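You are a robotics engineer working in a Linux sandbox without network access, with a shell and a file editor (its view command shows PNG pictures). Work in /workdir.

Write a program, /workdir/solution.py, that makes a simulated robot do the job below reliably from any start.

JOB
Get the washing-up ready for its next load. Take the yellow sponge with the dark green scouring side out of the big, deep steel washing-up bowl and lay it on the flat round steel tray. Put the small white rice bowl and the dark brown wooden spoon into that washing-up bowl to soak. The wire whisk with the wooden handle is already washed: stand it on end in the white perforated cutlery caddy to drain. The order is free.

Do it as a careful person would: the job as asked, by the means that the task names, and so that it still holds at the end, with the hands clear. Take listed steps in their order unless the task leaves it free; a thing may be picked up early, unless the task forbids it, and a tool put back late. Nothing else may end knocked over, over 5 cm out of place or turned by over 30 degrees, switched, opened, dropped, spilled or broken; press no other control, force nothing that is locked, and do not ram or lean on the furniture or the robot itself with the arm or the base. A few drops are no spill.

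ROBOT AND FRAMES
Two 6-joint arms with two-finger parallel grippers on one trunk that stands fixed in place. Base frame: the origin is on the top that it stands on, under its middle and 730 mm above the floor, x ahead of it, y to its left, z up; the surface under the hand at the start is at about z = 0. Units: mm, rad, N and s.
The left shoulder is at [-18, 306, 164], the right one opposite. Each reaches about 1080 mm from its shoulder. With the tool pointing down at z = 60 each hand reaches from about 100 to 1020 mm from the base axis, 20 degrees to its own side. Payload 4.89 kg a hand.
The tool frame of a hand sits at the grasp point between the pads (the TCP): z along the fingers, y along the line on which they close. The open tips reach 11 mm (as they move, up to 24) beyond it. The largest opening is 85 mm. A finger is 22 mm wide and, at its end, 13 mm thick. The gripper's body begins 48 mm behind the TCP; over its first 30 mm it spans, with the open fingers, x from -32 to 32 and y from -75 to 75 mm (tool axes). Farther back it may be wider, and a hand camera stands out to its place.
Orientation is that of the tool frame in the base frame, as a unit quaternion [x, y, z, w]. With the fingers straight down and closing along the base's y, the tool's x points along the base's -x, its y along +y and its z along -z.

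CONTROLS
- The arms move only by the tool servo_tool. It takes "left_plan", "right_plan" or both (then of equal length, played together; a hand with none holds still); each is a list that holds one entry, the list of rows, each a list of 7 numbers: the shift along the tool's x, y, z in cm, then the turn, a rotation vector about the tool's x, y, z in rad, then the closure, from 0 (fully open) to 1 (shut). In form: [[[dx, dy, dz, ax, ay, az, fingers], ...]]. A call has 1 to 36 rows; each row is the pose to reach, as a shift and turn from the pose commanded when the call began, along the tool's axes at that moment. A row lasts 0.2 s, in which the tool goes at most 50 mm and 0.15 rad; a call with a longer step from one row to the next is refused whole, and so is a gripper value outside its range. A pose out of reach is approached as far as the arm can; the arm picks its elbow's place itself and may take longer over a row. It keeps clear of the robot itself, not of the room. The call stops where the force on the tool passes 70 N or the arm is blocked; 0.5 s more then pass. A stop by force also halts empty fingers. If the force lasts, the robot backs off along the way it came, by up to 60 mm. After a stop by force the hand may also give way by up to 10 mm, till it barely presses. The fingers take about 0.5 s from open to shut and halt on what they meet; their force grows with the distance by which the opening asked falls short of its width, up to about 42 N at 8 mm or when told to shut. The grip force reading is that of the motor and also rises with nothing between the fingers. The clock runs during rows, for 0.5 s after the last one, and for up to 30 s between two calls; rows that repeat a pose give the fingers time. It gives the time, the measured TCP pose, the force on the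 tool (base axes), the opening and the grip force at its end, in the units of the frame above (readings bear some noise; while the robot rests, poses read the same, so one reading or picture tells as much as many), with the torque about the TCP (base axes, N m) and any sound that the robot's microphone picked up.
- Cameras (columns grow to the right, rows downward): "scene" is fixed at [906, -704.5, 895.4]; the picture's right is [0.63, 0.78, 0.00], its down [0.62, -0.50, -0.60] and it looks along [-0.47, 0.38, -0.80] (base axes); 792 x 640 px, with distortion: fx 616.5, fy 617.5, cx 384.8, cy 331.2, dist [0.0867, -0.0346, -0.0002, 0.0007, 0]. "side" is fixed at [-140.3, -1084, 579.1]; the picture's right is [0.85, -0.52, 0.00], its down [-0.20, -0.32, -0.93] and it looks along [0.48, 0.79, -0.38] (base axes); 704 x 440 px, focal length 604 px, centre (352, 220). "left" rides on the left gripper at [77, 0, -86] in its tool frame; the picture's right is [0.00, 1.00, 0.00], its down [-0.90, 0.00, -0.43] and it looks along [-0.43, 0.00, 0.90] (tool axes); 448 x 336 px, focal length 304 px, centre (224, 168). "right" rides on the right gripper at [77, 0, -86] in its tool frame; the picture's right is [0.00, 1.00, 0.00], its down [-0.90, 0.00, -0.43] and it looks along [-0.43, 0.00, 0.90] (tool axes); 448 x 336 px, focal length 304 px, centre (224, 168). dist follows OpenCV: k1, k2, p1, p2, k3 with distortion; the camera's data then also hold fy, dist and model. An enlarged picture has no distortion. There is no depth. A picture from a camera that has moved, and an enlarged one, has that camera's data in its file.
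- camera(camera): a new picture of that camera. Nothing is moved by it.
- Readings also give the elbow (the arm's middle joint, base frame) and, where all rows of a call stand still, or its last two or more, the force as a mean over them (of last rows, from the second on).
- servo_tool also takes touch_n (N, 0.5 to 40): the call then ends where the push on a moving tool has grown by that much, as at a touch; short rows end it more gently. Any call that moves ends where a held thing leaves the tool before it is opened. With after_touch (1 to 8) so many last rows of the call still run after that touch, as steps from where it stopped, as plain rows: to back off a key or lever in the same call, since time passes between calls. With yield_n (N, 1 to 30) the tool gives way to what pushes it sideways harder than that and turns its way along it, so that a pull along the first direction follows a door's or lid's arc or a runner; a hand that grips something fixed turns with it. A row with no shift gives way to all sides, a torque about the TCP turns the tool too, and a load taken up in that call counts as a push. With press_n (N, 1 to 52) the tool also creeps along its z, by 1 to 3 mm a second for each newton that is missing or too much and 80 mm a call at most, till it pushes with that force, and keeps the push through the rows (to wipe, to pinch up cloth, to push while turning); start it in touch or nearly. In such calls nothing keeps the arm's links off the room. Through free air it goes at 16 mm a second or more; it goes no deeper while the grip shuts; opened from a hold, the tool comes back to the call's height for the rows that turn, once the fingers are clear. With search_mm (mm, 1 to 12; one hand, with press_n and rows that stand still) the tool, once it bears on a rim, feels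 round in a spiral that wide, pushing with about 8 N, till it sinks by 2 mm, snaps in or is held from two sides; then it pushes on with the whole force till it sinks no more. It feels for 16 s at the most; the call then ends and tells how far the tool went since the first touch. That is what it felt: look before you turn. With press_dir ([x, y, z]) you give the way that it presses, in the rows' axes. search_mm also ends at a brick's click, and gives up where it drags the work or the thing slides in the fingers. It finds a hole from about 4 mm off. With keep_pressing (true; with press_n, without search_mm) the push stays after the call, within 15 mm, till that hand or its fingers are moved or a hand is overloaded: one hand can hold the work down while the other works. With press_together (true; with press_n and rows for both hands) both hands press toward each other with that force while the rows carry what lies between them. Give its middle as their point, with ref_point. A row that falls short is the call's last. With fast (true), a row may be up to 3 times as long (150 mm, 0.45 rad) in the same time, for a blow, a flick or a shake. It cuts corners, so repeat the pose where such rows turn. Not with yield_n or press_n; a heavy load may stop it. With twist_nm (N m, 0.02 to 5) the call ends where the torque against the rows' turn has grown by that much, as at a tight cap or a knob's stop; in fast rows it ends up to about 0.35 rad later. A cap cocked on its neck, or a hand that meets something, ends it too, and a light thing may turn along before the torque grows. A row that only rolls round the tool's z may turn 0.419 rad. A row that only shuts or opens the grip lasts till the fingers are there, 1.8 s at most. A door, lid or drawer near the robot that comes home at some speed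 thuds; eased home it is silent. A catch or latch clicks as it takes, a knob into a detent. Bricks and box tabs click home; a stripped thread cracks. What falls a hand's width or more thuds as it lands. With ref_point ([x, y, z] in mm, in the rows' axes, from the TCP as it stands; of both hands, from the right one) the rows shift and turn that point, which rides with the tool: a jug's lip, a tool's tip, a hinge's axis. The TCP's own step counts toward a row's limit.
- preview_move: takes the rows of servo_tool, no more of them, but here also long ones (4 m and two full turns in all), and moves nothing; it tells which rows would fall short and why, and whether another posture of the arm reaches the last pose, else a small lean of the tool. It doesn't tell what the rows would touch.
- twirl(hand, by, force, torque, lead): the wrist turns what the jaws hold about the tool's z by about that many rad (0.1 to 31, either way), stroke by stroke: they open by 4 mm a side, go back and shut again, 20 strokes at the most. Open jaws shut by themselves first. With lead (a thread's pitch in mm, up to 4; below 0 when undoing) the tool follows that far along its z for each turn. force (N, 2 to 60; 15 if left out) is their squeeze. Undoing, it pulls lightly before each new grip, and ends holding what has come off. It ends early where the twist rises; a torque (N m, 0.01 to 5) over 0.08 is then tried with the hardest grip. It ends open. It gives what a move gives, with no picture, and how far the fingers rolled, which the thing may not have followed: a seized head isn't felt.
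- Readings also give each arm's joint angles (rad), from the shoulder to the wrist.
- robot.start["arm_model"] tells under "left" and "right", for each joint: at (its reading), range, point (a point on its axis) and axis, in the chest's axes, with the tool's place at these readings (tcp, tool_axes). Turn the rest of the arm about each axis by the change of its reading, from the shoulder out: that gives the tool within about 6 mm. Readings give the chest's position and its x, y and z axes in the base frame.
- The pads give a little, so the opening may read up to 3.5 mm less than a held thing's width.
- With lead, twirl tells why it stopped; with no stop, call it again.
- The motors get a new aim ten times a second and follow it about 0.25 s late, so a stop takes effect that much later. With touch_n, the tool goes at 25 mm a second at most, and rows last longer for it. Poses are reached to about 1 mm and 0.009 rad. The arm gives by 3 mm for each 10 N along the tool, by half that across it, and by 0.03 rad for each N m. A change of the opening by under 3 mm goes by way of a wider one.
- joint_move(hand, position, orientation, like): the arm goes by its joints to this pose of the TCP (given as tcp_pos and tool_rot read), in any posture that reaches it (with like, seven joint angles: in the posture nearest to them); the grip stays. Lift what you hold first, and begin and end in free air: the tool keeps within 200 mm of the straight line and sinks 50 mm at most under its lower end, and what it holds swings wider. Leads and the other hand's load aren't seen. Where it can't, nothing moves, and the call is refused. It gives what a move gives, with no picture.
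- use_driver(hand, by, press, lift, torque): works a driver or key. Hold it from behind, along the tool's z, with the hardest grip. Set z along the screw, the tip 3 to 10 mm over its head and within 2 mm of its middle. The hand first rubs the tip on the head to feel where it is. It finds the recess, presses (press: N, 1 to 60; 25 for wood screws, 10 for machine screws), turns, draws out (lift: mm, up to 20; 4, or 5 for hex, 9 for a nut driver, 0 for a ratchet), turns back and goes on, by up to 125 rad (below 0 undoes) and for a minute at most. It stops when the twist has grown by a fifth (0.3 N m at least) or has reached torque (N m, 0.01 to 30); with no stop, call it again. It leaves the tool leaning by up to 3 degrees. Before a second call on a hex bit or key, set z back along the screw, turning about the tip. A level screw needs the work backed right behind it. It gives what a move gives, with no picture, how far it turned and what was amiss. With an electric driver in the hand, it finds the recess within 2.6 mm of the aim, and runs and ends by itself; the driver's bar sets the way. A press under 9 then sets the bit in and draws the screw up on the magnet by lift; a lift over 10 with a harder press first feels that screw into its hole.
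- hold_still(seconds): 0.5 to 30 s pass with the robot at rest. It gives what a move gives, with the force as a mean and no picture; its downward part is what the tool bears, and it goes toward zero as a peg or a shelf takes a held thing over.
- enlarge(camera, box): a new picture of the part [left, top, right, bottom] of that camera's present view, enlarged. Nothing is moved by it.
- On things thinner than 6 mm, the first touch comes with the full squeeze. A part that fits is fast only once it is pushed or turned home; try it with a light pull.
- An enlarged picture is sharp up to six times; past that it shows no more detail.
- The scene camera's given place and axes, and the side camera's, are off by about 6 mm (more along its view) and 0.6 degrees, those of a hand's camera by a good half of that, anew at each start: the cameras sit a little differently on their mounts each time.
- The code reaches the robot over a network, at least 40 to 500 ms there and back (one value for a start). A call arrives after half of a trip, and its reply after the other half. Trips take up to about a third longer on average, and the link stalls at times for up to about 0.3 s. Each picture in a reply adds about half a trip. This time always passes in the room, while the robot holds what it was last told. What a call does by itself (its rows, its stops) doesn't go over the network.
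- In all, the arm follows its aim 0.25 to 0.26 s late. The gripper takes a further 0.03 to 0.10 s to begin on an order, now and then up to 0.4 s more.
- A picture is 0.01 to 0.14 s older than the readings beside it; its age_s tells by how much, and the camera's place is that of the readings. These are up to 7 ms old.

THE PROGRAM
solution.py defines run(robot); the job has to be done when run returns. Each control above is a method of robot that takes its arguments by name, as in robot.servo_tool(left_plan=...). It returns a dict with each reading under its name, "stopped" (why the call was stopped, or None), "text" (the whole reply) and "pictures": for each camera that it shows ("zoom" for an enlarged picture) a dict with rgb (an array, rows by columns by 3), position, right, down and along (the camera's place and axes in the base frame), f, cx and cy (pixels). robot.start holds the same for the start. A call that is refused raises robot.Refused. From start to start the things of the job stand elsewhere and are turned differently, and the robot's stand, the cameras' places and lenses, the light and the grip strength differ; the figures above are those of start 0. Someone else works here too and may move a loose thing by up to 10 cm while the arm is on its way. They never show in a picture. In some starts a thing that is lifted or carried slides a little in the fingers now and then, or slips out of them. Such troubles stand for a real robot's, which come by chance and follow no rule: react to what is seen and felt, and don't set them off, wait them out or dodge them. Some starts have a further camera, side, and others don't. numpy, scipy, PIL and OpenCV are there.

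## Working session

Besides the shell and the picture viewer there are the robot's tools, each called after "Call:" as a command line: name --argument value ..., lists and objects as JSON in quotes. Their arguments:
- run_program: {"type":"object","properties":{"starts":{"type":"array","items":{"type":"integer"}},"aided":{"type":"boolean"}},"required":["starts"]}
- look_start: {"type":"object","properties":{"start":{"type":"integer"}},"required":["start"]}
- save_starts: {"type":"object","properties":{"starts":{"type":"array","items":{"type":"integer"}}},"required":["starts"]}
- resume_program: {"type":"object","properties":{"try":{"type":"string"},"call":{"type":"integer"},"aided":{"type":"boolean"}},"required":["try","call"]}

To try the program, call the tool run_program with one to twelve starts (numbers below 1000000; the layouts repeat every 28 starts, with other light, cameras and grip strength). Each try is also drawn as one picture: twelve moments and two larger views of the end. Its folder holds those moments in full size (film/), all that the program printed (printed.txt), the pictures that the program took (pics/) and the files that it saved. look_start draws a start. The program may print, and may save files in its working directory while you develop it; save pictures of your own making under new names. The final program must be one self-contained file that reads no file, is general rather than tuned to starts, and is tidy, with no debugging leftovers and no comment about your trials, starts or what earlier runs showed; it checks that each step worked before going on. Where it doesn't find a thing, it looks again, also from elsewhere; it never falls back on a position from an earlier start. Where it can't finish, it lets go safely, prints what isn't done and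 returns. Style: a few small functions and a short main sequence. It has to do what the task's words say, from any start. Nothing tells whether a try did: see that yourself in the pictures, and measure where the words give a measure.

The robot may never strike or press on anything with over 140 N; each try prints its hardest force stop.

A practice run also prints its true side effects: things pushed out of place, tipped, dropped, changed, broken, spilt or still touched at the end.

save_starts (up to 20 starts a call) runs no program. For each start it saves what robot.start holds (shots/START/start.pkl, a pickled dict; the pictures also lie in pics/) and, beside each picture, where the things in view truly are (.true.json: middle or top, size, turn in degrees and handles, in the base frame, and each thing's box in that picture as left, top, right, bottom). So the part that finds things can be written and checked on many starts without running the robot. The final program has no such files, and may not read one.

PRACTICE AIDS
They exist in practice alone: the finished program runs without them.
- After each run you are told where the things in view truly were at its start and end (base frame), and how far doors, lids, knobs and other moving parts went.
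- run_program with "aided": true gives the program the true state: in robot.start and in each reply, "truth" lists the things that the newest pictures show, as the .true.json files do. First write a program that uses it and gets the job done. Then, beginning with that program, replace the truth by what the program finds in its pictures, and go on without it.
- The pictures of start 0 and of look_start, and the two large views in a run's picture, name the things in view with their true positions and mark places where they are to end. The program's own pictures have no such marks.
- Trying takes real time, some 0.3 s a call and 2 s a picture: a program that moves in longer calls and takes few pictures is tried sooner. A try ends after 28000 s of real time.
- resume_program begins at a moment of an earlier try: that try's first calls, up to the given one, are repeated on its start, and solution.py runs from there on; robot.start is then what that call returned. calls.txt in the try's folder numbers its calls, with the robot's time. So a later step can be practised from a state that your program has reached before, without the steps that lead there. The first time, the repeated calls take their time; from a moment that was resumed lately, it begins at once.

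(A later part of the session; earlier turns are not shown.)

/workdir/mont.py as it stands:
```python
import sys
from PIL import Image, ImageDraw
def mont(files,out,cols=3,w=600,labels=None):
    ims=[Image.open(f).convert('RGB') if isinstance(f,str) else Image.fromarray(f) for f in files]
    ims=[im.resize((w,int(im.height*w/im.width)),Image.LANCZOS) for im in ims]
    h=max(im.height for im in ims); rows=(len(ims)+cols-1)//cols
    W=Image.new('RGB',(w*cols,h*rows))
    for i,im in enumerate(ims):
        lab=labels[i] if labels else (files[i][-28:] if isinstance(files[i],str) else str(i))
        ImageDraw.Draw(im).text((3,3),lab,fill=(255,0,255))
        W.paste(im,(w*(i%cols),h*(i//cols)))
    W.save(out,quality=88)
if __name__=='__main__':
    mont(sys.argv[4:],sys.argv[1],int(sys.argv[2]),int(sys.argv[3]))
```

```bash
cd /workdir && sed -n 420,830p solution.py
```

```text
    return high


def way_up(tool, load=NO_LOAD):
    return np.linspace(tool, raised(tool, load), 10)


def load_of(name, grasp):
    balls = balls_of(name)
    return np.column_stack([placed(np.linalg.inv(grasp.pose), balls[:, :3]), balls[:, 3]])


def repeats(tools, tried):
    """The cost of doing again what has failed before."""
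    return sum(30 * (length(((tools - tool) @ shift(z=-100))[..., :3, 3]) < 16) for tool in tried)


def lift_cost(room, name, pose, grasp):
    """The cost of lifting a thing that lies partly under another's rim or would come close to the arm."""
    balls, load, tool = balls_of(name), load_of(name, grasp), pose @ grasp.pose
    rising = placed(pose, balls[:, :3]) + np.arange(15, 170, 4)[:, None, None] * Z
    snags = np.any(room.clearance(rising) < balls[:, 3] - 1)
    side = headings(joints_of(tool)[0])[1]
    from_shoulder = (segment_distance(rising, SHOULDER, SHOULDER + 145 * side) - balls[:, 3]).min()
    return 90 * snags + np.interp(from_shoulder, (75, 95), (200, 0)) + room.cost([raised(tool, load)], grasp.gap, load)


def clear_grasps(room, pose, grasps, tried):
    """The grasps for which there is room, with all their costs, the cheapest first."""
    tools = [tool_for(grasp, pose) for grasp in grasps]
    costs = [grasp.cost + room.cost(way_up(tool), grasp.gap) + repeats(tool, tried)
             for grasp, tool in zip(grasps, tools)]
    return [grasps[k]._replace(cost=costs[k]) for k in np.argsort(costs) if costs[k] < np.inf]


def best_place(name, things, grasp, tried):
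    """The cheapest way to put the thing down from this grasp, as (cost with that of the grasp, tool pose)."""
    poses, costs = map(np.array, zip(*resting_places(name, things)))
    room, tools, load, start = Room(things, name), poses @ grasp.pose, load_of(name, grasp), things[name] @ grasp.pose
    costs = costs + 3 * np.nan_to_num(np.abs(joints_of(tools) - joints_of(start))[:, 3:].sum(axis=1))
    costs += 0.04 * length((tools @ shift(z=-HAND))[:, :2, 3] - room.middle) + repeats(tools, tried)
    few = np.argsort(costs + room.cost([tools], grasp.gap, load))[:16]
    leaving = way_up(np.array([withdrawn(name, tool) for tool in tools[few]]))
    costs = costs[few] + room.cost(way_up(tools[few], load), grasp.gap, load) + room.cost(leaving, grasp.gap) / 2
    return grasp.cost + costs.min(), tools[few[np.argmin(costs)]]


def plan_carry(name, things, tried):
    """The cheapest way to take the thing to where it belongs."""
    room, pose, plans = Room(things, name), things[name], [NO_PLAN]
    grasps = [grasp._replace(cost=grasp.cost + lift_cost(room, name, pose, grasp))
              for grasp in clear_grasps(room, pose, grasps_of(name, pose), tried)]
    for rank, grasp in enumerate(sorted(grasps, key=lambda grasp: grasp.cost)[:30]):
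        if rank >= 6 and cheapest(plans).cost < grasp.cost + 60:
            break
        cost, place = best_place(name, things, grasp, tried)
        plans.append(Plan(cost, grasp, place))
    return cheapest(plans)


def awkwardness(room, name, pose, tried, limit=np.inf):
    """The cost of the best way to take a thing at this pose, of those that have less than limit against them."""
    grasps = clear_grasps(room, pose, [grasp for grasp in grasps_of(name, pose) if grasp.cost < limit], tried)
    return min((grasp.cost + lift_cost(room, name, pose, grasp) for grasp in grasps[:3]), default=np.inf)


def drag_grasps(name):
    """Grasps for a drag, anywhere along the thing, for which the fingers may also come down askew."""
    radius, z = np.transpose(PROFILES[name])
    pitches = {pitch: abs(pitch) / 2 for pitch in range(-54, 55, 18)}
    for along, skew in product(range(10, z[-1] - 5, 18), (0, -20, 20, -38, 38, -52, 52)):
        width, slant = 2 * np.interp([along - 12, along, along + 12], z, radius).max(), np.radians(abs(skew))
        gap = round(width / np.cos(slant) + 22 * np.tan(slant) + 12)
        yield from pinches(name, {along: abs(along - 70) / 5 + 60 * (along > 0.68 * z[-1])}, pitches, gap, skew)


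def drag_goals(room, name, pose):
    """Poses to which a thing could be slid and turned, each with the cost of that and of taking it there.
    Where it cannot be taken yet, the more open place is the better."""
    points = balls_of(name)[:, :3]
    middle = placed(pose, points).mean(axis=0)
    moves = np.vstack([0 * X, circle(55, 12), circle(110, 12), circle(190, 2)]) @ pose[:3, 2::-1].T * (1, 1, 0)
    for move, angle in list(product(moves, (0, -40, 40, -80, 80)))[1:]:
        goal = shift(*middle + move) @ turn(Z, angle) @ shift(*-middle) @ pose
        outside = room.clutter_height(placed(goal, points) + 0.5 * move).max()
        crowding = 400 - 3 * room.clearance(placed(goal, points) + 50 * Z).mean()
        effort = length(move) / 6 + abs(angle) / 4 + 3 * outside
        yield effort + min(awkwardness(room, name, goal, [], 20), crowding), goal


def can_close(room, name, pose, grasp):
    """Whether the thing would swing in line with the closing fingers. It needs room for that, and it jams between
    fingers that are far askew, or under the raised corner of one that is both askew and pitched."""
    skew, corner_height = abs(grasp.twist[2, 1]), 22 * abs(grasp.pose[2, 2])
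    has_room = room.clearance(placed(pose @ grasp.twist, balls_of(name)[:, :3])).min() > 5
    return skew == 0 or (skew < 0.7 and corner_height <= HALF_THICKNESS[name] and has_room)


def rakes(name, pose, grasp):
    """Ways to push the thing aside with the finger that comes down beside it for this grasp, without closing."""
    rake = Grasp(grasp.twist @ grasp.pose, grasp.gap, grasp.cost + 110, grasp.gap)
    up, across, along = placed(rake.pose, hand_balls(rake.gap)[:12, :3]).T
    beside = (up < up.min() + 4) & (along > 0) & (along < PROFILES[name][-1][1])
    sides = np.unique(np.sign(across[beside]))
    return [Plan(rake.cost, rake, pose @ shift(y=-55 * side) @ rake.pose) for side in sides]


def plan_drag(name, things, tried):
    """The cheapest way to slide a spoon or whisk that is awkward to take to where it is easy, gripped or raked."""
    room, pose, best = Room(things, name), things[name], NO_PLAN
    grasps = clear_grasps(room, pose, [*drag_grasps(name)], tried)
    grips = [grasp for grasp in grasps if can_close(room, name, pose, grasp)]
    plans = [Plan(grasp.cost + rest, grasp, goal @ grasp.pose)
             for (rest, goal), grasp in product(drag_goals(room, name, pose), grips[:20])]
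    plans += [plan for grasp in grasps for plan in rakes(name, pose, grasp)]
    for cost, grasp, end in sorted(plans, key=lambda plan: plan.cost):
        if cost < best.cost:
            start = tool_for(grasp, pose)
            cost += room.cost([start, *straight(start, end, 12)], grasp.gap, load_of(name, grasp), sliding=True)
            best = cheapest([best, Plan(cost + room.cost(way_up(end), grasp.gap), grasp, end)])
    return best


def nudges(vessel, pose):
    """Ways to push a vessel along from within, as its new pose and the shut hand's way in, out and back."""
    radius, height = INNER_WALLS[vessel]
    for heading, spin in product(range(0, 360, 30), (0, 180)):
        there, tool = pose @ turn(Z, heading), frame((radius, 0, height), X, -Z) @ turn(Z, spin)
        yield shift(*NUDGE * there[:3, 0]) @ pose, [there @ shift(x=out) @ tool for out in (-14, NUDGE, NUDGE - 14)]


def plan_nudge(name, things, vessels):
    """The vessel that is most in the way of a thing outside it, and the hand's way to push it aside."""
    column = placed(things[name], balls_of(name)[:, :3]) + np.arange(10, 140, 30)[:, None, None] * Z
    room, options = Room(things, name), []
    for vessel in vessels:
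        if length((column.mean(axis=(0, 1)) - things[vessel][:3, 3])[:2]) < 0.7 * INNER_WALLS[vessel][0]:
            continue
        others = Room({other: pose for other, pose in things.items() if other not in DESTINATION}, vessel)
        wall = np.vstack([circle(radius + max(CORES.get(vessel, [0])), 90, z) for radius, z in PROFILES[vessel]])
        for pose, way in nudges(vessel, things[vessel]):
            after, outline = Room({**things, vessel: pose}, name), placed(pose, wall)
            gain = (after.clearance(column) - room.clearance(column)).mean()
            if gain > 2 and others.clearance(outline).min() > 5 and length((outline - SHOULDER)[:, :2]).min() > 130:
                cost = room.cost(way_up(way[0]), 0) + after.cost(way_up(way[2]), 0)
                options.append((gain - cost / 80, vessel, way))
    merit, vessel, way = max(options, key=lambda option: option[0], default=(0, None, None))
    if merit <= 0:
        raise Stuck(f'there is no room to move the {name}')
    return vessel, way


# ---------------------------------------------------------------- what the hand's camera shows

CAMERA = frame((77, 0, -86), Y, np.array([-0.43, 0, 0.902]))
MOUNT_ERRORS = np.array(list(product(range(-13, 14), repeat=3)))
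CELL = 2.0
AREA = np.dstack(np.meshgrid(CELL * np.arange(576) - 200, CELL * np.arange(640) - 860))


class View:
    """A picture from the hand, with its colours taken relative to the table's and the robot itself left out."""

    def __init__(self, picture, mount_error, gap):
        given = frame(np.array(picture['position']), np.array(picture['right']), np.array(picture['along']))
        self.tool, self.axes, self.focal = given @ np.linalg.inv(CAMERA), given[:3, :3].T, picture['f']
        self.eye = given[:3, 3] + self.tool[:3, :3] @ mount_error
        self.middle = np.array([picture['cx'], picture['cy']]) - 0.5
        rgb = picture['rgb'].astype(np.float32)
        pixels = (np.dstack(np.indices(rgb.shape[:2])[::-1]) - self.middle) / self.focal
        self.rays = unit(np.dstack([pixels, np.ones(rgb.shape[:2])]) @ self.axes)
        self.open = np.ones(rgb.shape[:2], bool)
        for *centre, radius in robot_balls(self.tool, gap) - (*self.eye, 0):
            if length(centre) > radius + 20:
                self.open &= self.rays @ centre < np.sqrt(dot(centre, centre) - radius ** 2)
        self.inner = cv2.erode(self.open.astype(np.uint8), np.ones((5, 5)), borderValue=0) > 0
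        grey = self.open & (np.ptp(rgb, axis=2) < 0.2 * rgb[..., 1])
        self.rgb = rgb / (np.median(rgb[grey], axis=0) if grey.any() else np.float32(150))
        self.light = np.log(self.rgb.mean(axis=2) + 0.2)

    def project(self, points):
        """Pixels, and how many pixels a millimetre spans there."""
        local = (points - self.eye) @ self.axes.T
        scale = self.focal / np.maximum(local[..., 2], 1)
        return self.middle + local[..., :2] * scale[..., None], scale

    def outside(self, pixels, centres, radii):
        """How far, in mm, each pixel lies outside the outline of some balls."""
        spots, scale = self.project(centres)
        return ((length(pixels[:, None] - spots) + 0.5) / scale - radii).min(axis=1)

    def on_level(self, rays, height):
        return self.eye + rays * (height - self.eye[2]) / np.minimum(rays[..., 2:], -0.05)

    def from_above(self, image, height):
        """An image of this view as a map of the area at this height."""
        lens = np.array([[self.focal, 0, self.middle[0]], [0, self.focal, self.middle[1]], Z])
        grid = np.column_stack([CELL * X, CELL * Y, np.r_[AREA[0, 0], height] - self.eye])
        return cv2.warpPerspective(image.astype(np.float32), lens @ self.axes @ grid, AREA.shape[1::-1],
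                                   flags=cv2.INTER_LINEAR | cv2.WARP_INVERSE_MAP)

    def sample(self, image, points):
        pixels = self.project(points)[0].astype(np.float32).reshape(-1, points.shape[-2], 2)
        return cv2.remap(np.asarray(image, np.float32), pixels, None, cv2.INTER_LINEAR).reshape(points.shape[:-1])

    def share_shown(self, pose, points):
        return self.sample(self.inner, placed(pose, points)).mean()


def robot_balls(tool, gap):
    """Balls (base frame) that cover what the camera can see of the robot."""
    fingers = [(x, s * (gap / 2 + 5 + 0.3 * back), tip_reach(gap) - 4 - back, 9 + 0.2 * back)
               for s, x, back in product((-1, 1), (-7, 0, 7), range(0, 60, 6))]
    hand = np.vstack([fingers, hand_balls(gap)[12:29] + (0, 0, 0, 6)])
    side, elbow = (part[0] for part in skeleton(joints_of(tool[None]))[:2])
    body = [(*point, radius) for a, b, radius in MAST + own_links(side, elbow) if np.isfinite(b).all()
            for point in np.linspace(a, b, int(2 * length(b - a) / radius) + 2)]
    return np.vstack([np.column_stack([placed(tool, hand[:, :3]), hand[:, 3]]), body])


def mount_scores(picture):
    """How well each offset of the camera from its given place fits the edges of the fully open pads."""
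    view = View(picture, np.zeros(3), 85)
    edges = [((9, 42.5, 11), (-9, 42.5, 11), -Y), ((-11, 42.5, 8), (-11, 42.5, -22), -Y),
             ((11, 44, 11), (11, 48, 11), Z), ((11, 44, 8), (11, 44, -22), Y)]
    sides = [np.vstack([(np.linspace(a, b, 8) + step * across) * (1, finger, 1)
                        for (a, b, across), finger in product(edges, (-1, 1))]) for step in (0.7, -0.7)]
    image = np.log(cv2.GaussianBlur(view.rgb.mean(axis=2), (0, 0), 0.8) + 0.1)
    bright, dark = (view.sample(image, placed(view.tool, points - MOUNT_ERRORS[:, None])) for points in sides)
    return np.tanh(2 * (bright - dark)).sum(axis=1)


# ---------------------------------------------------------------- finding the vessels by their rims

# For each height, the radii of the edges there, below 0 where it gets darker outward; and the match that counts.
RIMS = {'basin': {137: (146, 154, -160, 164)}, 'tray': {40: (-132, 140, -147), 4: (-51, 56, -93)},
        'caddy': {106: (3, -11)}, 'bowl': {60: (63.5, -68)}, 'jug': {144: (59,), 3: (-38, 42)}}
MATCH_NEEDED = {'basin': 0.27, 'tray': 0.35, 'caddy': 0.5, 'bowl': 0.36, 'jug': 0.5}


def slopes(image):
    """The slope at each pixel as a complex number, with all clear edges counting the same."""
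    slope = cv2.Sobel(image, cv2.CV_32F, 1, 0) + np.complex64(1j) * cv2.Sobel(image, cv2.CV_32F, 0, 1)
    return slope / np.hypot(np.abs(slope), np.float32(0.15))


@cache
def rim_spectrum(name, height, yaw):
    cells = np.fft.ifftshift(AREA - AREA[len(AREA) // 2, AREA.shape[1] // 2], axes=(0, 1))
    radius = radius_round(cells @ turn(Z, yaw)[:2, :2], CORES.get(name, 0)).astype(np.float32)
    weight = sum(np.sign(edge) * np.exp(-((radius - abs(edge)) / 1.6) ** 2) for edge in RIMS[name][height])
    return fft2((slopes(radius) * weight / np.abs(weight).sum()).astype(np.complex64)).conj()


def find_vessel(view, name, things):
    """Its pose and how sure that is, from 1 up. A part of the rim will do where the vessel was known to stand.
    The rings in the middle of the tray are not taken for the bowl."""
    yaws, spectra = range(0, 90, 6) if name in CORES else [0], 0
    for height in RIMS[name]:
        blur = max(0.3 * CELL * view.focal / max(view.eye[2] - height, 60), 0.4)
        level = view.from_above(cv2.GaussianBlur(view.light, (0, 0), blur), height)
        plain = view.from_above(view.open & (np.ptp(view.rgb, axis=2) < 0.3), height)
        edges = fft2(slopes(level) * (cv2.blur(plain, (3, 3)) > 0.99))
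        spectra += edges * np.array([rim_spectrum(name, height, yaw) for yaw in yaws])
    matches = ifft2(spectra).real / len(RIMS[name])
    if name == 'bowl' and 'tray' in things:
        matches *= length(AREA - things['tray'][:2, 3]) > 50
    turned, row, column = np.unravel_index(matches.argmax(), matches.shape)
    pose, sureness = shift(*AREA[row, column]) @ turn(Z, yaws[turned]), matches.max() / MATCH_NEEDED[name]
    if name in things and length((pose - things[name])[:3, 3]) < 12:
        sureness *= 2.5 if name == 'bowl' else 1.5
    return pose, sureness


# ---------------------------------------------------------------- finding the other things by their colours

# How a thing can lie: its middle's height, its top's, its roll, and the least and most length and width it shows.
# A spoon that lies on top of something tells its height by its length, and may have rolled onto its edge.
ON_TOP = [(z, z, 0, (193, 207), (5, 50)) for z in (30, 45, 60, 75)]
WAYS_TO_LIE = {'sponge': [(41, 77, 0, (100, 150), (22, 90)), (17, 34, -90, (95, 150), (55, 100))],
               'spoon': [(3, 4, 0, (110, 260), (18, 50)), *ON_TOP], 'whisk': [(8.5, 9, 0, (64, 125), (11, 32))]}
MISFIT_ALLOWED = {'sponge': 0.9, 'spoon': 0.7, 'whisk': 0.7}
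NEAR = {'sponge': 10, 'spoon': 35, 'whisk': 35}


@cache
def coloured_part(name):
    """Balls (x, y, z, radius) that outline the part of a thing that is told by its colour."""
    if name == 'sponge':
        grid = np.array(list(product(*(np.linspace(-1, 1, count) for count in (21, 4, 13)))))
        angle, radius, z = (grid[(np.abs(grid) == 1).sum(axis=1) > 1] * (0.428, 11, 33.5) + 132 * Y).T
        return np.column_stack([radius * np.sin(angle), radius * np.cos(angle) - 132, z, np.full(len(z), 3)])
    z, radius = {'spoon': ((5, 130, 154, 165, 176, 190), (5.7, 3.5, 4, 12, 15.5, 11)),
                 'whisk': ((6, 20, 60, 81), (7.5, 8.5, 8.5, 6))}[name]
    return np.array([(0, 0, h, np.interp(h, z, radius)) for h in np.arange(z[0], z[-1] + 1, 3)])


def colour_masks(view, name):
    """Where the picture has the colour of a thing, from faintly (as under water) to clearly."""
    light = np.log(cv2.GaussianBlur(view.rgb, (0, 0), 0.6) + 0.1)
    red, yellow = light[..., 0] - light[..., 1], light[..., 1] - light[..., 2]
    if name == 'cup':
        tint, levels = yellow, [1.1]
    elif name == 'sponge':
        tint = np.maximum(-red, yellow / 2) * ((red < 0.1) & (yellow > 0.03) & (yellow < 1.1))
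        levels = [0.1, 0.15, 0.22]
    else:
        tint = red * ((yellow > 0.53 * red) == (name == 'whisk'))
        levels = [0.02, 0.045] * (name == 'spoon') + [0.09, 0.16, 0.26]
    return [((tint > level) & view.open).astype(np.uint8) for level in levels]


class Patch:
    """The outline, or a part of it, of an area of a thing's colour in a view."""

    def __init__(self, view, mask, contour):
        self.view, self.mask, self.rays = view, mask, view.rays[contour[:, 1], contour[:, 0]]
        outline = contour[view.inner[contour[:, 1], contour[:, 0]]]
        self.outline, self.whole = outline[::len(outline) // 90 + 1], len(outline) == len(contour)

    @cached_property
    def away(self):
        return cv2.distanceTransform(self.view.open & (1 - self.mask), cv2.DIST_L2, 3)

    def rectangle(self, height):
        """The pose, the length and the width of a level rectangle round it."""
        middle, sizes, degrees = cv2.minAreaRect(self.view.on_level(self.rays, height)[:, :2].astype(np.float32))
        return shift(*middle) @ turn(Z, degrees + 90 * np.argmax(sizes)), max(sizes), min(sizes)

    def misfits(self, centres, radii):
        """How far its outline is from that of some balls, and how far each ball lies from the colour."""
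        scale = self.view.project(centres)[1]
        distances = self.view.outside(self.outline, centres, radii), self.view.sample(self.away, centres) / scale
        return np.concatenate(distances) / (1 + 1 / scale.mean())


def contours_in(mask):
    contours = cv2.findContours(mask, cv2.RETR_EXTERNAL, cv2.CHAIN_APPROX_NONE)[0]
    return [contour[:, 0] for contour in contours if cv2.contourArea(contour) > 120]


def patches_of(view, name):
    patches = (Patch(view, mask, contour) for mask in colour_masks(view, name) for contour in contours_in(mask))
    return [patch for patch in patches if len(patch.outline) > 20]


def patches_near(view, name, pose):
    """For each strength of the colour, all the outlines that run close to a thing at this pose."""
    balls = coloured_part(name)
    for mask in colour_masks(view, name):
        points = np.vstack([np.zeros((0, 2), int), *contours_in(mask)])
        patch = Patch(view, mask, points[view.outside(points, placed(pose, balls[:, :3]), balls[:, 3]) < NEAR[name]])
        if len(patch.outline) > 30:
            yield patch


def centre_of(name, pose):
    return placed(pose, coloured_part(name)[:, :3]).mean(axis=0) if name in WAYS_TO_LIE else pose[:3, 3]


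def off_the_table(name, pose):
    return name == 'spoon' and centre_of(name, pose)[2] > 12


def fitted(name, pose, patch, leeway):
    """The pose near this one that fits the patch best, and how good the fit is, from 1 up.
    The leeway is for shifts (mm) and turns (degrees) along the base's axes."""
    balls, pivot = coloured_part(name), centre_of(name, pose)
    if off_the_table(name, pose) and patch.rectangle(pivot[2])[2] < 18:
        balls = np.column_stack([balls[:, :3], np.sqrt(balls[:, 3]) + 0.5])

    def moved(change):
        step = change * leeway
        return shift(*pivot + step[:3]) @ turn(step[3:], 1) @ shift(*-pivot) @ pose

    def misfits(change):
        return np.r_[patch.misfits(placed(moved(change), balls[:, :3]), balls[:, 3]), change]

    best = least_squares(misfits, np.zeros(6), lambda change: approx_fprime(change, misfits, 0.3 / np.array(leeway)),
                         loss='soft_l1', max_nfev=15, ftol=0.01)
    return moved(best.x), MISFIT_ALLOWED[name] * len(patch.outline) / (2 * best.cost + 1)


def lying_poses(name, patch):
    """Ways in which the thing could lie on a level surface to give the patch."""
    for height, top, roll, lengths, widths in WAYS_TO_LIE[name]:
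        level, long, wide = patch.rectangle(top)
        if lengths[0] < long < lengths[1] and widths[0] < wide < widths[1]:
            lying = turn(X, roll) if name == 'sponge' else frame(-coloured_part(name)[:, 2].mean() * X, Z, X)
            yield from (level @ turn(Z, flip) @ shift(z=height) @ lying for flip in (0, 180))


def propped_poses(patch, room):
    """Ways in which the spoon could lie with one end down and the rest across another thing to give the patch."""
    level, long, _ = patch.rectangle(4)
    rays = placed(level, np.outer((-0.5, 0.5), long * X)) - patch.view.eye
    for order, lifted in product((1, -1), np.eye(2)):
        ends = [patch.view.on_level(rays[::order], 4 + height * lifted[:, None]) for height in range(8, 130, 4)]
        poses = np.array([frame(handle, Z, head - handle) for handle, head in ends])
        clear = room.clearance(placed(poses, balls_of('spoon')[1:-1, :3])).min(axis=1) > 4
        for k in np.flatnonzero(clear[1:] & ~clear[:-1]):
            if abs(length(ends[k][1] - ends[k][0]) - 200) < 12:
                yield poses[k]


def wires_shown(view, whisk):
    """How much more of fine lines there is where the whisk's wires would be than beside them."""
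    across, along = np.meshgrid(np.arange(-24, 25, 1.5), np.arange(90, 172, 2))
    points = placed(whisk, np.dstack([0 * along, across, along]))
    lines = np.tanh(np.abs(np.diff(view.sample(view.light, points), 2)) / 0.08)
    inside = (np.abs(across) <= np.interp(along, (104, 135), (3, 10)))[:, 1:-1]
```

```bash
cd /workdir && sed -n 830,1230p solution.py
```

```text
    inside = (np.abs(across) <= np.interp(along, (104, 135), (3, 10)))[:, 1:-1]
    return (lines[inside].mean() - lines[~inside].mean()) * (view.sample(view.inner, points).mean() > 0.8)


def surest(sightings):
    return max(sightings, key=lambda sighting: sighting[1], default=(None, 0))


def sightings_anywhere(view, name, things):
    """Where the whole thing shows, each with how sure that is; in doubt, it lies on the table."""
    for patch in patches_of(view, name):
        guesses = [*lying_poses(name, patch)]
        if guesses and name == 'spoon':
            guesses += propped_poses(patch, Room(things, name))
        for guess in guesses:
            pose, sureness = fitted(name, guess, patch, (30, 30, 0.05, 0.05, 0.05, 20))
            wires = wires_shown(view, pose) / 0.07 if name == 'whisk' else 1
            if min(sureness, wires) >= 1 and view.share_shown(pose, coloured_part(name)[:, :3]) > 0.9:
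                yield pose, sureness * wires * (0.7 if off_the_table(name, pose) else 1)


def sightings_near(view, name, known):
    """The same where it was known to lie, for which a part of it and a looser fit will do."""
    for patch in patches_near(view, name, known):
        pose, sureness = fitted(name, known, patch, (2, 2, 0.05, 0.05, 0.05, 2))
        if length(placed(pose - known, coloured_part(name)[:, :3])).max() < 15:
            yield pose, 2 * sureness


def sightings_under_water(view, known, basin):
    """The same for a spoon that was let go over the basin; a straight strip of its handle on the floor will do."""
    if length((centre_of('spoon', known) - basin[:3, 3])[:2]) > 110:
        return
    dark = view.light < cv2.GaussianBlur(view.light, (0, 0), 10)
    for mask in colour_masks(view, 'spoon'):
        for contour in contours_in(mask & dark):
            strip, long, wide = Patch(view, mask, contour).rectangle(8)
            along, aside, _ = (basin - strip)[:3, 3] @ strip[:3, :3]
            if long > max(50, 4 * wide) and abs(aside) < 90 and abs(along) < 100:
                yield strip @ frame((along - 100, 0, 8), Z, X), 1


def handle_shows_in(view, caddy):
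    """Whether the view looks down into the caddy and the whisk's handle shows in its opening."""
    rim = ((view.on_level(view.rays, 107) - caddy[:3, 3]) @ caddy[:3, :3])[..., :2]
    handle = colour_masks(view, 'whisk')[0] & (radius_round(rim, CORES['caddy']) < 11)
    return unit(view.eye - caddy[:3, 3])[2] > 0.96 and handle.sum() * (view.eye[2] / view.focal) ** 2 > 100


def find(view, name, things):
    """Where the view shows a thing, and how sure that is; less than 1 does not count."""
    if name in RIMS:
        return find_vessel(view, name, things)
    if name == 'cup':
        boxes = (patch.rectangle(70) for patch in patches_of(view, name) if patch.whole)
        return surest([(pose, 2 * wide / long) for pose, long, wide in boxes if 55 < wide < long < 170])
    if name == 'whisk' and 'caddy' in things and handle_shows_in(view, things['caddy']):
        return things['caddy'], np.inf
    best, known = surest(sightings_anywhere(view, name, things)), things.get(name)
    if known is not None and (best[1] < 1 or off_the_table(name, known)):
        best = surest([best, *sightings_near(view, name, known)])
    if known is not None and best[1] < 1 and name == 'spoon' and 'basin' in things:
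        best = surest(sightings_under_water(view, known, things['basin']))
    return best


# ---------------------------------------------------------------- moving the hand

class Hand:
    """One arm, with its latest readings."""

    def __init__(self, robot, side):
        self.robot, self.side, self.state, self.opening = robot, side, robot.start, 85

    def read(self, name):
        return self.state[f'{self.side}_{name}']

    @property
    def pose(self):
        pose = shift(*self.read('tcp_pos'))
        pose[:3, :3] = Rotation.from_quat(self.read('tool_rot')).as_matrix()
        return pose

    def holds_something(self):
        return self.read('finger_gap') > 1.2 and self.read('gripper_force') > 3

    def play(self, steps, **stops):
        """One call: poses in the tool's own axes. Returns why it stopped early, or None."""
        steps = np.asarray(steps)
        rows = np.column_stack([steps[:, :3, 3] / 10, Rotation.from_matrix(steps[:, :3, :3]).as_rotvec(),
                                np.full(len(steps), 1 - self.opening / 85)])
        try:
            self.state = self.robot.servo_tool(**{f'{self.side}_plan': [rows.tolist()]}, **stops)
        except self.robot.Refused as refusal:
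            raise Retry(f'a move was refused: {refusal}') from refusal
        return self.state['stopped']

    def follow(self, poses):
        """Go through the poses in free air, and make up for a near miss."""
        for part in np.array_split(poses, len(poses) // 34 + 1):
            stopped = self.play(np.linalg.inv(self.pose) @ np.concatenate([part, part[-1:]]))
            if not stopped and 12 < length((self.pose - part[-1])[:3, 3]) < 40:
                stopped = self.play(np.linalg.inv(self.pose) @ part[[-1, -1]])
            if stopped or length((self.pose - part[-1])[:3, 3]) > 12:
                raise Retry(stopped or 'the arm did not arrive')

    def go(self, goal, step=20.0):
        self.follow(straight(self.pose, goal, step))

    def feel(self, goal, force=4, step=5.0):
        """Go gently toward the goal. Returns what stopped the hand on the way, or None."""
        poses = straight(self.pose, goal, step)
        for part in np.array_split(poses, len(poses) // 36 + 1):
            if stopped := self.play(np.linalg.inv(self.pose) @ part, touch_n=force):
                return stopped
        return None

    def set_opening(self, opening):
        self.opening = opening
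        self.play([np.eye(4)] * 3)


# ---------------------------------------------------------------- looking round

LEFT_OUT_OF_THE_WAY = frame((330, 560, 480), -X, -Z)
# Points of the table to look at, and from how far, that together show all that the right arm can work on.
LOOKOUTS = [(600, -450, 600), (440, -620, 560), (290, -380, 540), (90, -170, 500), (320, -110, 520), (470, 100, 580),
            (620, -130, 560)]
VIEW_DISTANCE = {'basin': 450, 'tray': 410, 'caddy': 370, 'bowl': 360, 'sponge': 320, 'spoon': 320, 'whisk': 330}


def viewpoint(things, start, target, distance, name):
    """A tool pose from which the camera looks down at the target past the arm, and at the named thing past the rest."""
    room = Room(things)
    points = placed(things[name], balls_of(name)[:, :3]) if name in HALF_THICKNESS else np.array([target])
    options = list(product(range(0, 360, 20), (0, -12, 12, -25, 25)))
    eyes = np.array([shift(*target) @ turn(Z, yaw) @ turn(X, 180 + tilt) @ shift(z=-distance) for yaw, tilt in options])
    tools, depths = eyes @ np.linalg.inv(CAMERA), np.linspace(60, distance + target[2] - 215, 5)
    cone = np.column_stack([placed(CAMERA, np.outer(depths, Z)), depths / depths[-1] * 55])
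    costs = room.cost([tools], 85) + np.minimum(room.cost([tools], 85, cone), 80) + np.abs(options)[:, 1]
    costs += 150 * Room(things, name).hides(points, eyes[:, None, :3, 3]).mean(axis=1)
    costs += 3 * np.nan_to_num(np.abs(joints_of(tools) - joints_of(start)).sum(axis=1))
    if costs.min() == np.inf:
        raise Retry('no place to look from')
    return tools[np.argmin(costs)]


class Observer:
    """Keeps track of where the things are, with the right hand's camera."""

    def __init__(self, robot, hand):
        self.robot, self.hand = robot, hand
        self.things, self.done, self.area = {}, set(), None
        self.mount_votes = mount_scores(robot.start['pictures']['right'])

    def snap(self):
        picture = self.robot.camera(camera='right')['pictures']['right']
        if self.hand.opening == 85:
            self.mount_votes += mount_scores(picture)
        return picture

    def snap_of(self, target, distance, name=None):
        goal, self.hand.opening = viewpoint(self.things, self.hand.pose, target, distance, name), 85
        self.hand.follow(Room(self.things).route(self.hand.pose, goal, 85))
        return self.snap()

    def view_of(self, picture):
        return View(picture, MOUNT_ERRORS[self.mount_votes.argmax()], self.hand.read('finger_gap'))

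    def recognise(self, views, names):
        """Note where these things show, and return which do. What lies far from the job's area is not part of it."""
        found = {}
        for name in names:
            sightings = [(pose, sureness) for pose, sureness in (find(view, name, self.things) for view in views)
                         if sureness >= 1 and not (self.area and self.area.clutter_height(centre_of(name, pose)) > 135)]
            if sightings:
                found[name] = self.things[name] = surest(sightings)[0]
        return found

    def survey(self):
        pictures = []
        for x, y, distance in LOOKOUTS:
            with suppress(Retry):
                pictures.append(self.snap_of((x, y, 0), distance))
        views = [self.view_of(picture) for picture in pictures]
        self.recognise(views, [*RIMS, 'cup'])
        self.area = Room(self.things) if len(self.things) > 4 else None
        self.recognise(views, WAYS_TO_LIE)

    def lookouts_for(self, name, spacing=200):
        """Where it should be and where it belongs, the former from the sides, then all the rest, nearest first."""
        known = [other for other in (name, DESTINATION.get(name)) if other in self.things]
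        spots = [(centre_of(other, self.things[other]), VIEW_DISTANCE[name], other) for other in known]
        spots += [(centre + aside, *rest) for centre, *rest in spots[:1] for aside in circle(60, 3)]
        grid = np.array(list(product(range(-100, 800, spacing), range(-750, 150, spacing), [0.0])))
        grid[:, :2] += np.random.uniform(0, spacing, 2)
        grid = grid[self.area.clutter_height(grid) < 135] if self.area else grid
        nearest_first = sorted(grid, key=lambda point: length(point - spots[0][0]) if spots else 0)
        return spots + [(point, 450, None) for point in nearest_first]

    def locate(self, name):
        """Look at a thing afresh, and for it if it is not where it should be."""
        names = [other for other in VIEW_DISTANCE if other not in self.done]
        for lookout in self.lookouts_for(name):
            with suppress(Retry):
                if name in self.recognise([self.view_of(self.snap_of(*lookout))], names):
                    return
        raise Stuck(f'the {name} is nowhere to be seen')

    def confirm(self, name):
        """From where the hand is, check that the thing lies as it did; from a steep view, note more exactly how."""
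        view, before = self.view_of(self.snap()), self.things[name]
        points = coloured_part(name)[:, :3] if name in WAYS_TO_LIE else circle(66, 40, 60)
        pose, sureness = find(view, name, self.things)
        if sureness < 1:
            hidden = Room(self.things, name).hides(placed(before, points), view.eye).any()
            moved = not hidden and view.share_shown(before, np.vstack([points - 9 * Y, points + 9 * Y])) > 0.3
        else:
            apart = length(placed(pose, points)[:, None] - placed(before, points))
            moved, end_for_end = apart.min(axis=1).max() > 15, apart.diagonal().max() > 25
            if moved or (unit(view.eye - centre_of(name, pose))[2] > 0.6 and not end_for_end):
                self.things[name] = pose
        if moved:
            raise Retry(f'the {name} has moved')

    def check_off(self, name):
        """Look whether a thing is where it belongs; what is to soak has to lie low in the basin."""
        self.locate(name)
        pose, vessel = self.things[name], self.things[DESTINATION[name]]
        spread = length((placed(pose, balls_of(name)[:, :3]) - vessel[:3, 3])[:, :2]).max()
        centre = centre_of(name, pose) - vessel[:3, 3]
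        soaks = length(centre[:2]) < 118 and centre[2] < 55
        if {'whisk': stands(pose), 'sponge': spread < 110 and lies_flat(pose)}.get(name, soaks):
            self.done.add(name)
        return name in self.done


# ---------------------------------------------------------------- the steps of the job

# The cost of a grasp from which it is worth sliding the thing to a better place first, and of a slide that is no use.
AWKWARD, HOPELESS = 45, 400
# How far above its place a thing may come to rest, as when it hangs askew in the fingers.
EARLY_TOUCH = {'sponge': 35, 'spoon': 90, 'bowl': 55, 'whisk': 35}


class Worker:
    """Moves the things with the right hand."""

    def __init__(self, hand, observer):
        self.hand, self.observer, self.things = hand, observer, observer.things
        self.held, self.grasp, self.taken_at = None, None, None
        self.tried, self.drags, self.unmoved = [], Counter(), list(INNER_WALLS)

    def rise(self):
        self.hand.go(raised(self.hand.pose, load_of(self.held, self.grasp) if self.held else NO_LOAD))

    def hover_over(self, tool):
        load = load_of(self.held, self.grasp) if self.held else NO_LOAD
        self.hand.follow(Room(self.things, self.held).route(self.hand.pose, raised(tool, load), self.grasp.gap, load))

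    def lower_to(self, tool):
        if stopped := self.hand.feel(tool):
            raise Retry(stopped)

    def reach_round(self, name, grasp):
        """Bring the open fingers down on both sides of a thing; beside a thin one they feel for the table."""
        self.grasp, self.hand.opening = grasp, grasp.gap
        tool = tool_for(grasp, self.things[name])
        self.tried.append(tool)
        self.hover_over(tool)
        self.lower_to(shift(z=55) @ tool)
        self.observer.confirm(name)
        tool = tool_for(grasp, self.things[name])
        self.lower_to(shift(z=9) @ tool)
        self.hand.feel(shift(z=-14 if name in HALF_THICKNESS else 0) @ tool, 3, 1.2)
        if name in HALF_THICKNESS:
            self.hand.go(shift(z=0.6 + tip_reach(grasp.squeeze) - tip_reach(grasp.gap)) @ self.hand.pose)

    def grip(self, name):
        self.hand.set_opening(self.grasp.squeeze)
        if not self.hand.holds_something():
            raise Retry(f'the fingers missed the {name}')

    def take(self, name, grasp):
        self.reach_round(name, grasp)
        self.grip(name)
        if name in HALF_THICKNESS:
            self.observer.confirm(name)
        self.held, self.taken_at = name, self.hand.pose
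        self.rise()

    def set_down(self, tool):
        """Lower the held thing till it bears on something."""
        if not self.hand.feel(shift(z=12) @ tool):
            self.hand.feel(shift(z=-90 if self.held == 'spoon' else -14) @ tool, 2, 1.5)

    def put(self, place):
        self.hover_over(place)
        self.tried.append(place)
        self.lower_to(shift(z=EARLY_TOUCH[self.held]) @ place)
        self.set_down(place)
        self.let_go()

    def let_go(self):
        name, self.held = self.held, None
        pose = self.hand.pose @ np.linalg.inv(self.grasp.pose)
        fallen_flat = frame((*pose[:2, 3], 2 * FLOOR), Z, pose[:3, 2] * (1, 1, 0))
        self.things[name] = {'spoon': fallen_flat, 'whisk': self.things[DESTINATION[name]]}.get(name, pose)
        self.hand.set_opening(max(self.grasp.gap, 75 * (name == 'sponge')))
        self.hand.go(withdrawn(name, self.hand.pose), 10)
        self.rise()

    def drag(self, name, grasp, end):
        self.drags[name] += 1
        self.reach_round(name, grasp)
        if grasp.squeeze < grasp.gap:
            self.grip(name)
            self.hand.feel(shift(z=2) @ self.hand.pose)
        self.hand.feel(shift(z=(self.hand.pose - end)[2, 3]) @ end, 6)
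        self.things[name] = shift(z=(end - self.hand.pose)[2, 3]) @ self.hand.pose @ np.linalg.inv(grasp.pose)
        self.recover()

    def make_room(self, name):
        """Push a vessel a little away from a thing that cannot be got at; each only once, to keep it near its place."""
        for vessel in self.unmoved:
            self.observer.locate(vessel)
        vessel, (start, end, clear) = plan_nudge(name, self.things, self.unmoved)
        self.grasp, self.hand.opening = Grasp(np.eye(4), 0, 0), 0
        self.hover_over(start)
        self.lower_to(start)
        self.unmoved.remove(vessel)
        self.hand.feel(end, 35, 2)
        self.hand.go(self.hand.pose @ np.linalg.inv(end) @ clear)
        self.rise()
        self.observer.locate(vessel)

    def put_back(self):
        """Take what the hand still holds back to where it was; note where it was let go or lost."""
        self.hand.set_opening(self.grasp.squeeze)
        if self.hand.holds_something():
            with suppress(Retry):
                self.rise()
                self.hover_over(self.taken_at)
        if self.hand.holds_something():
            self.set_down(shift(z=(self.taken_at - self.hand.pose)[2, 3]) @ self.hand.pose)
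        self.things[self.held] = shift(*(self.hand.pose - self.taken_at)[:2, 3]) @ self.things[self.held]
        self.held = None

    def recover(self):
        """Empty the hand, open it and lift it clear."""
        if self.held:
            self.put_back()
        if self.grasp and self.hand.opening < self.grasp.gap:
            self.hand.set_opening(self.grasp.gap)
        self.rise()

    def advance(self, name, last_resort):
        """One go at a thing: carry it to its place, or first slide it clear if it is awkward to take."""
        self.observer.locate(DESTINATION[name])
        if self.observer.check_off(name):
            return
        cost = awkwardness(Room(self.things, name), name, self.things[name], self.tried)
        if name in HALF_THICKNESS and cost > AWKWARD + 4 * self.drags[name] ** 2:
            plan = plan_drag(name, self.things, self.tried)
            if plan.cost < min(cost, HOPELESS):
                return self.drag(name, plan.grasp, plan.end)
        plan = plan_carry(name, self.things, self.tried)
        if plan is NO_PLAN and last_resort:
            return self.make_room(name)
        if plan is NO_PLAN:
            raise Stuck(f'there is no room to move the {name}')
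        self.take(name, plan.grasp)
        self.put(plan.end)
        self.observer.check_off(name)


def run(robot):
    hand, attempts = Hand(robot, 'right'), Counter()
    observer = Observer(robot, hand)
    worker = Worker(hand, observer)
    with suppress(Retry):
        Hand(robot, 'left').go(LEFT_OUT_OF_THE_WAY, 40)
    observer.survey()
    while todo := [name for name in DESTINATION if name not in observer.done and attempts[name] < 16]:
        name = min(todo, key=lambda name: attempts[name] // 4)
        try:
            worker.advance(name, last_resort=attempts[name] >= 4)
        except Retry as trouble:
            print(f'{name}: {trouble}')
            with suppress(Retry):
                worker.recover()
            attempts[name] += 3 * isinstance(trouble, Stuck)
        attempts[name] += 1
    with suppress(Retry):
        hand.go(shift(z=100) @ hand.pose)
    left_over = [name for name in DESTINATION if name not in observer.done]
    print('Not done: ' + ', '.join(left_over) if left_over else 'All done.')
```

```bash
cd /workdir && python3 mont.py /tmp/end056.jpg 4 480 runs/056_start*/film/11_*.png && echo ok
```

```text
ok
```

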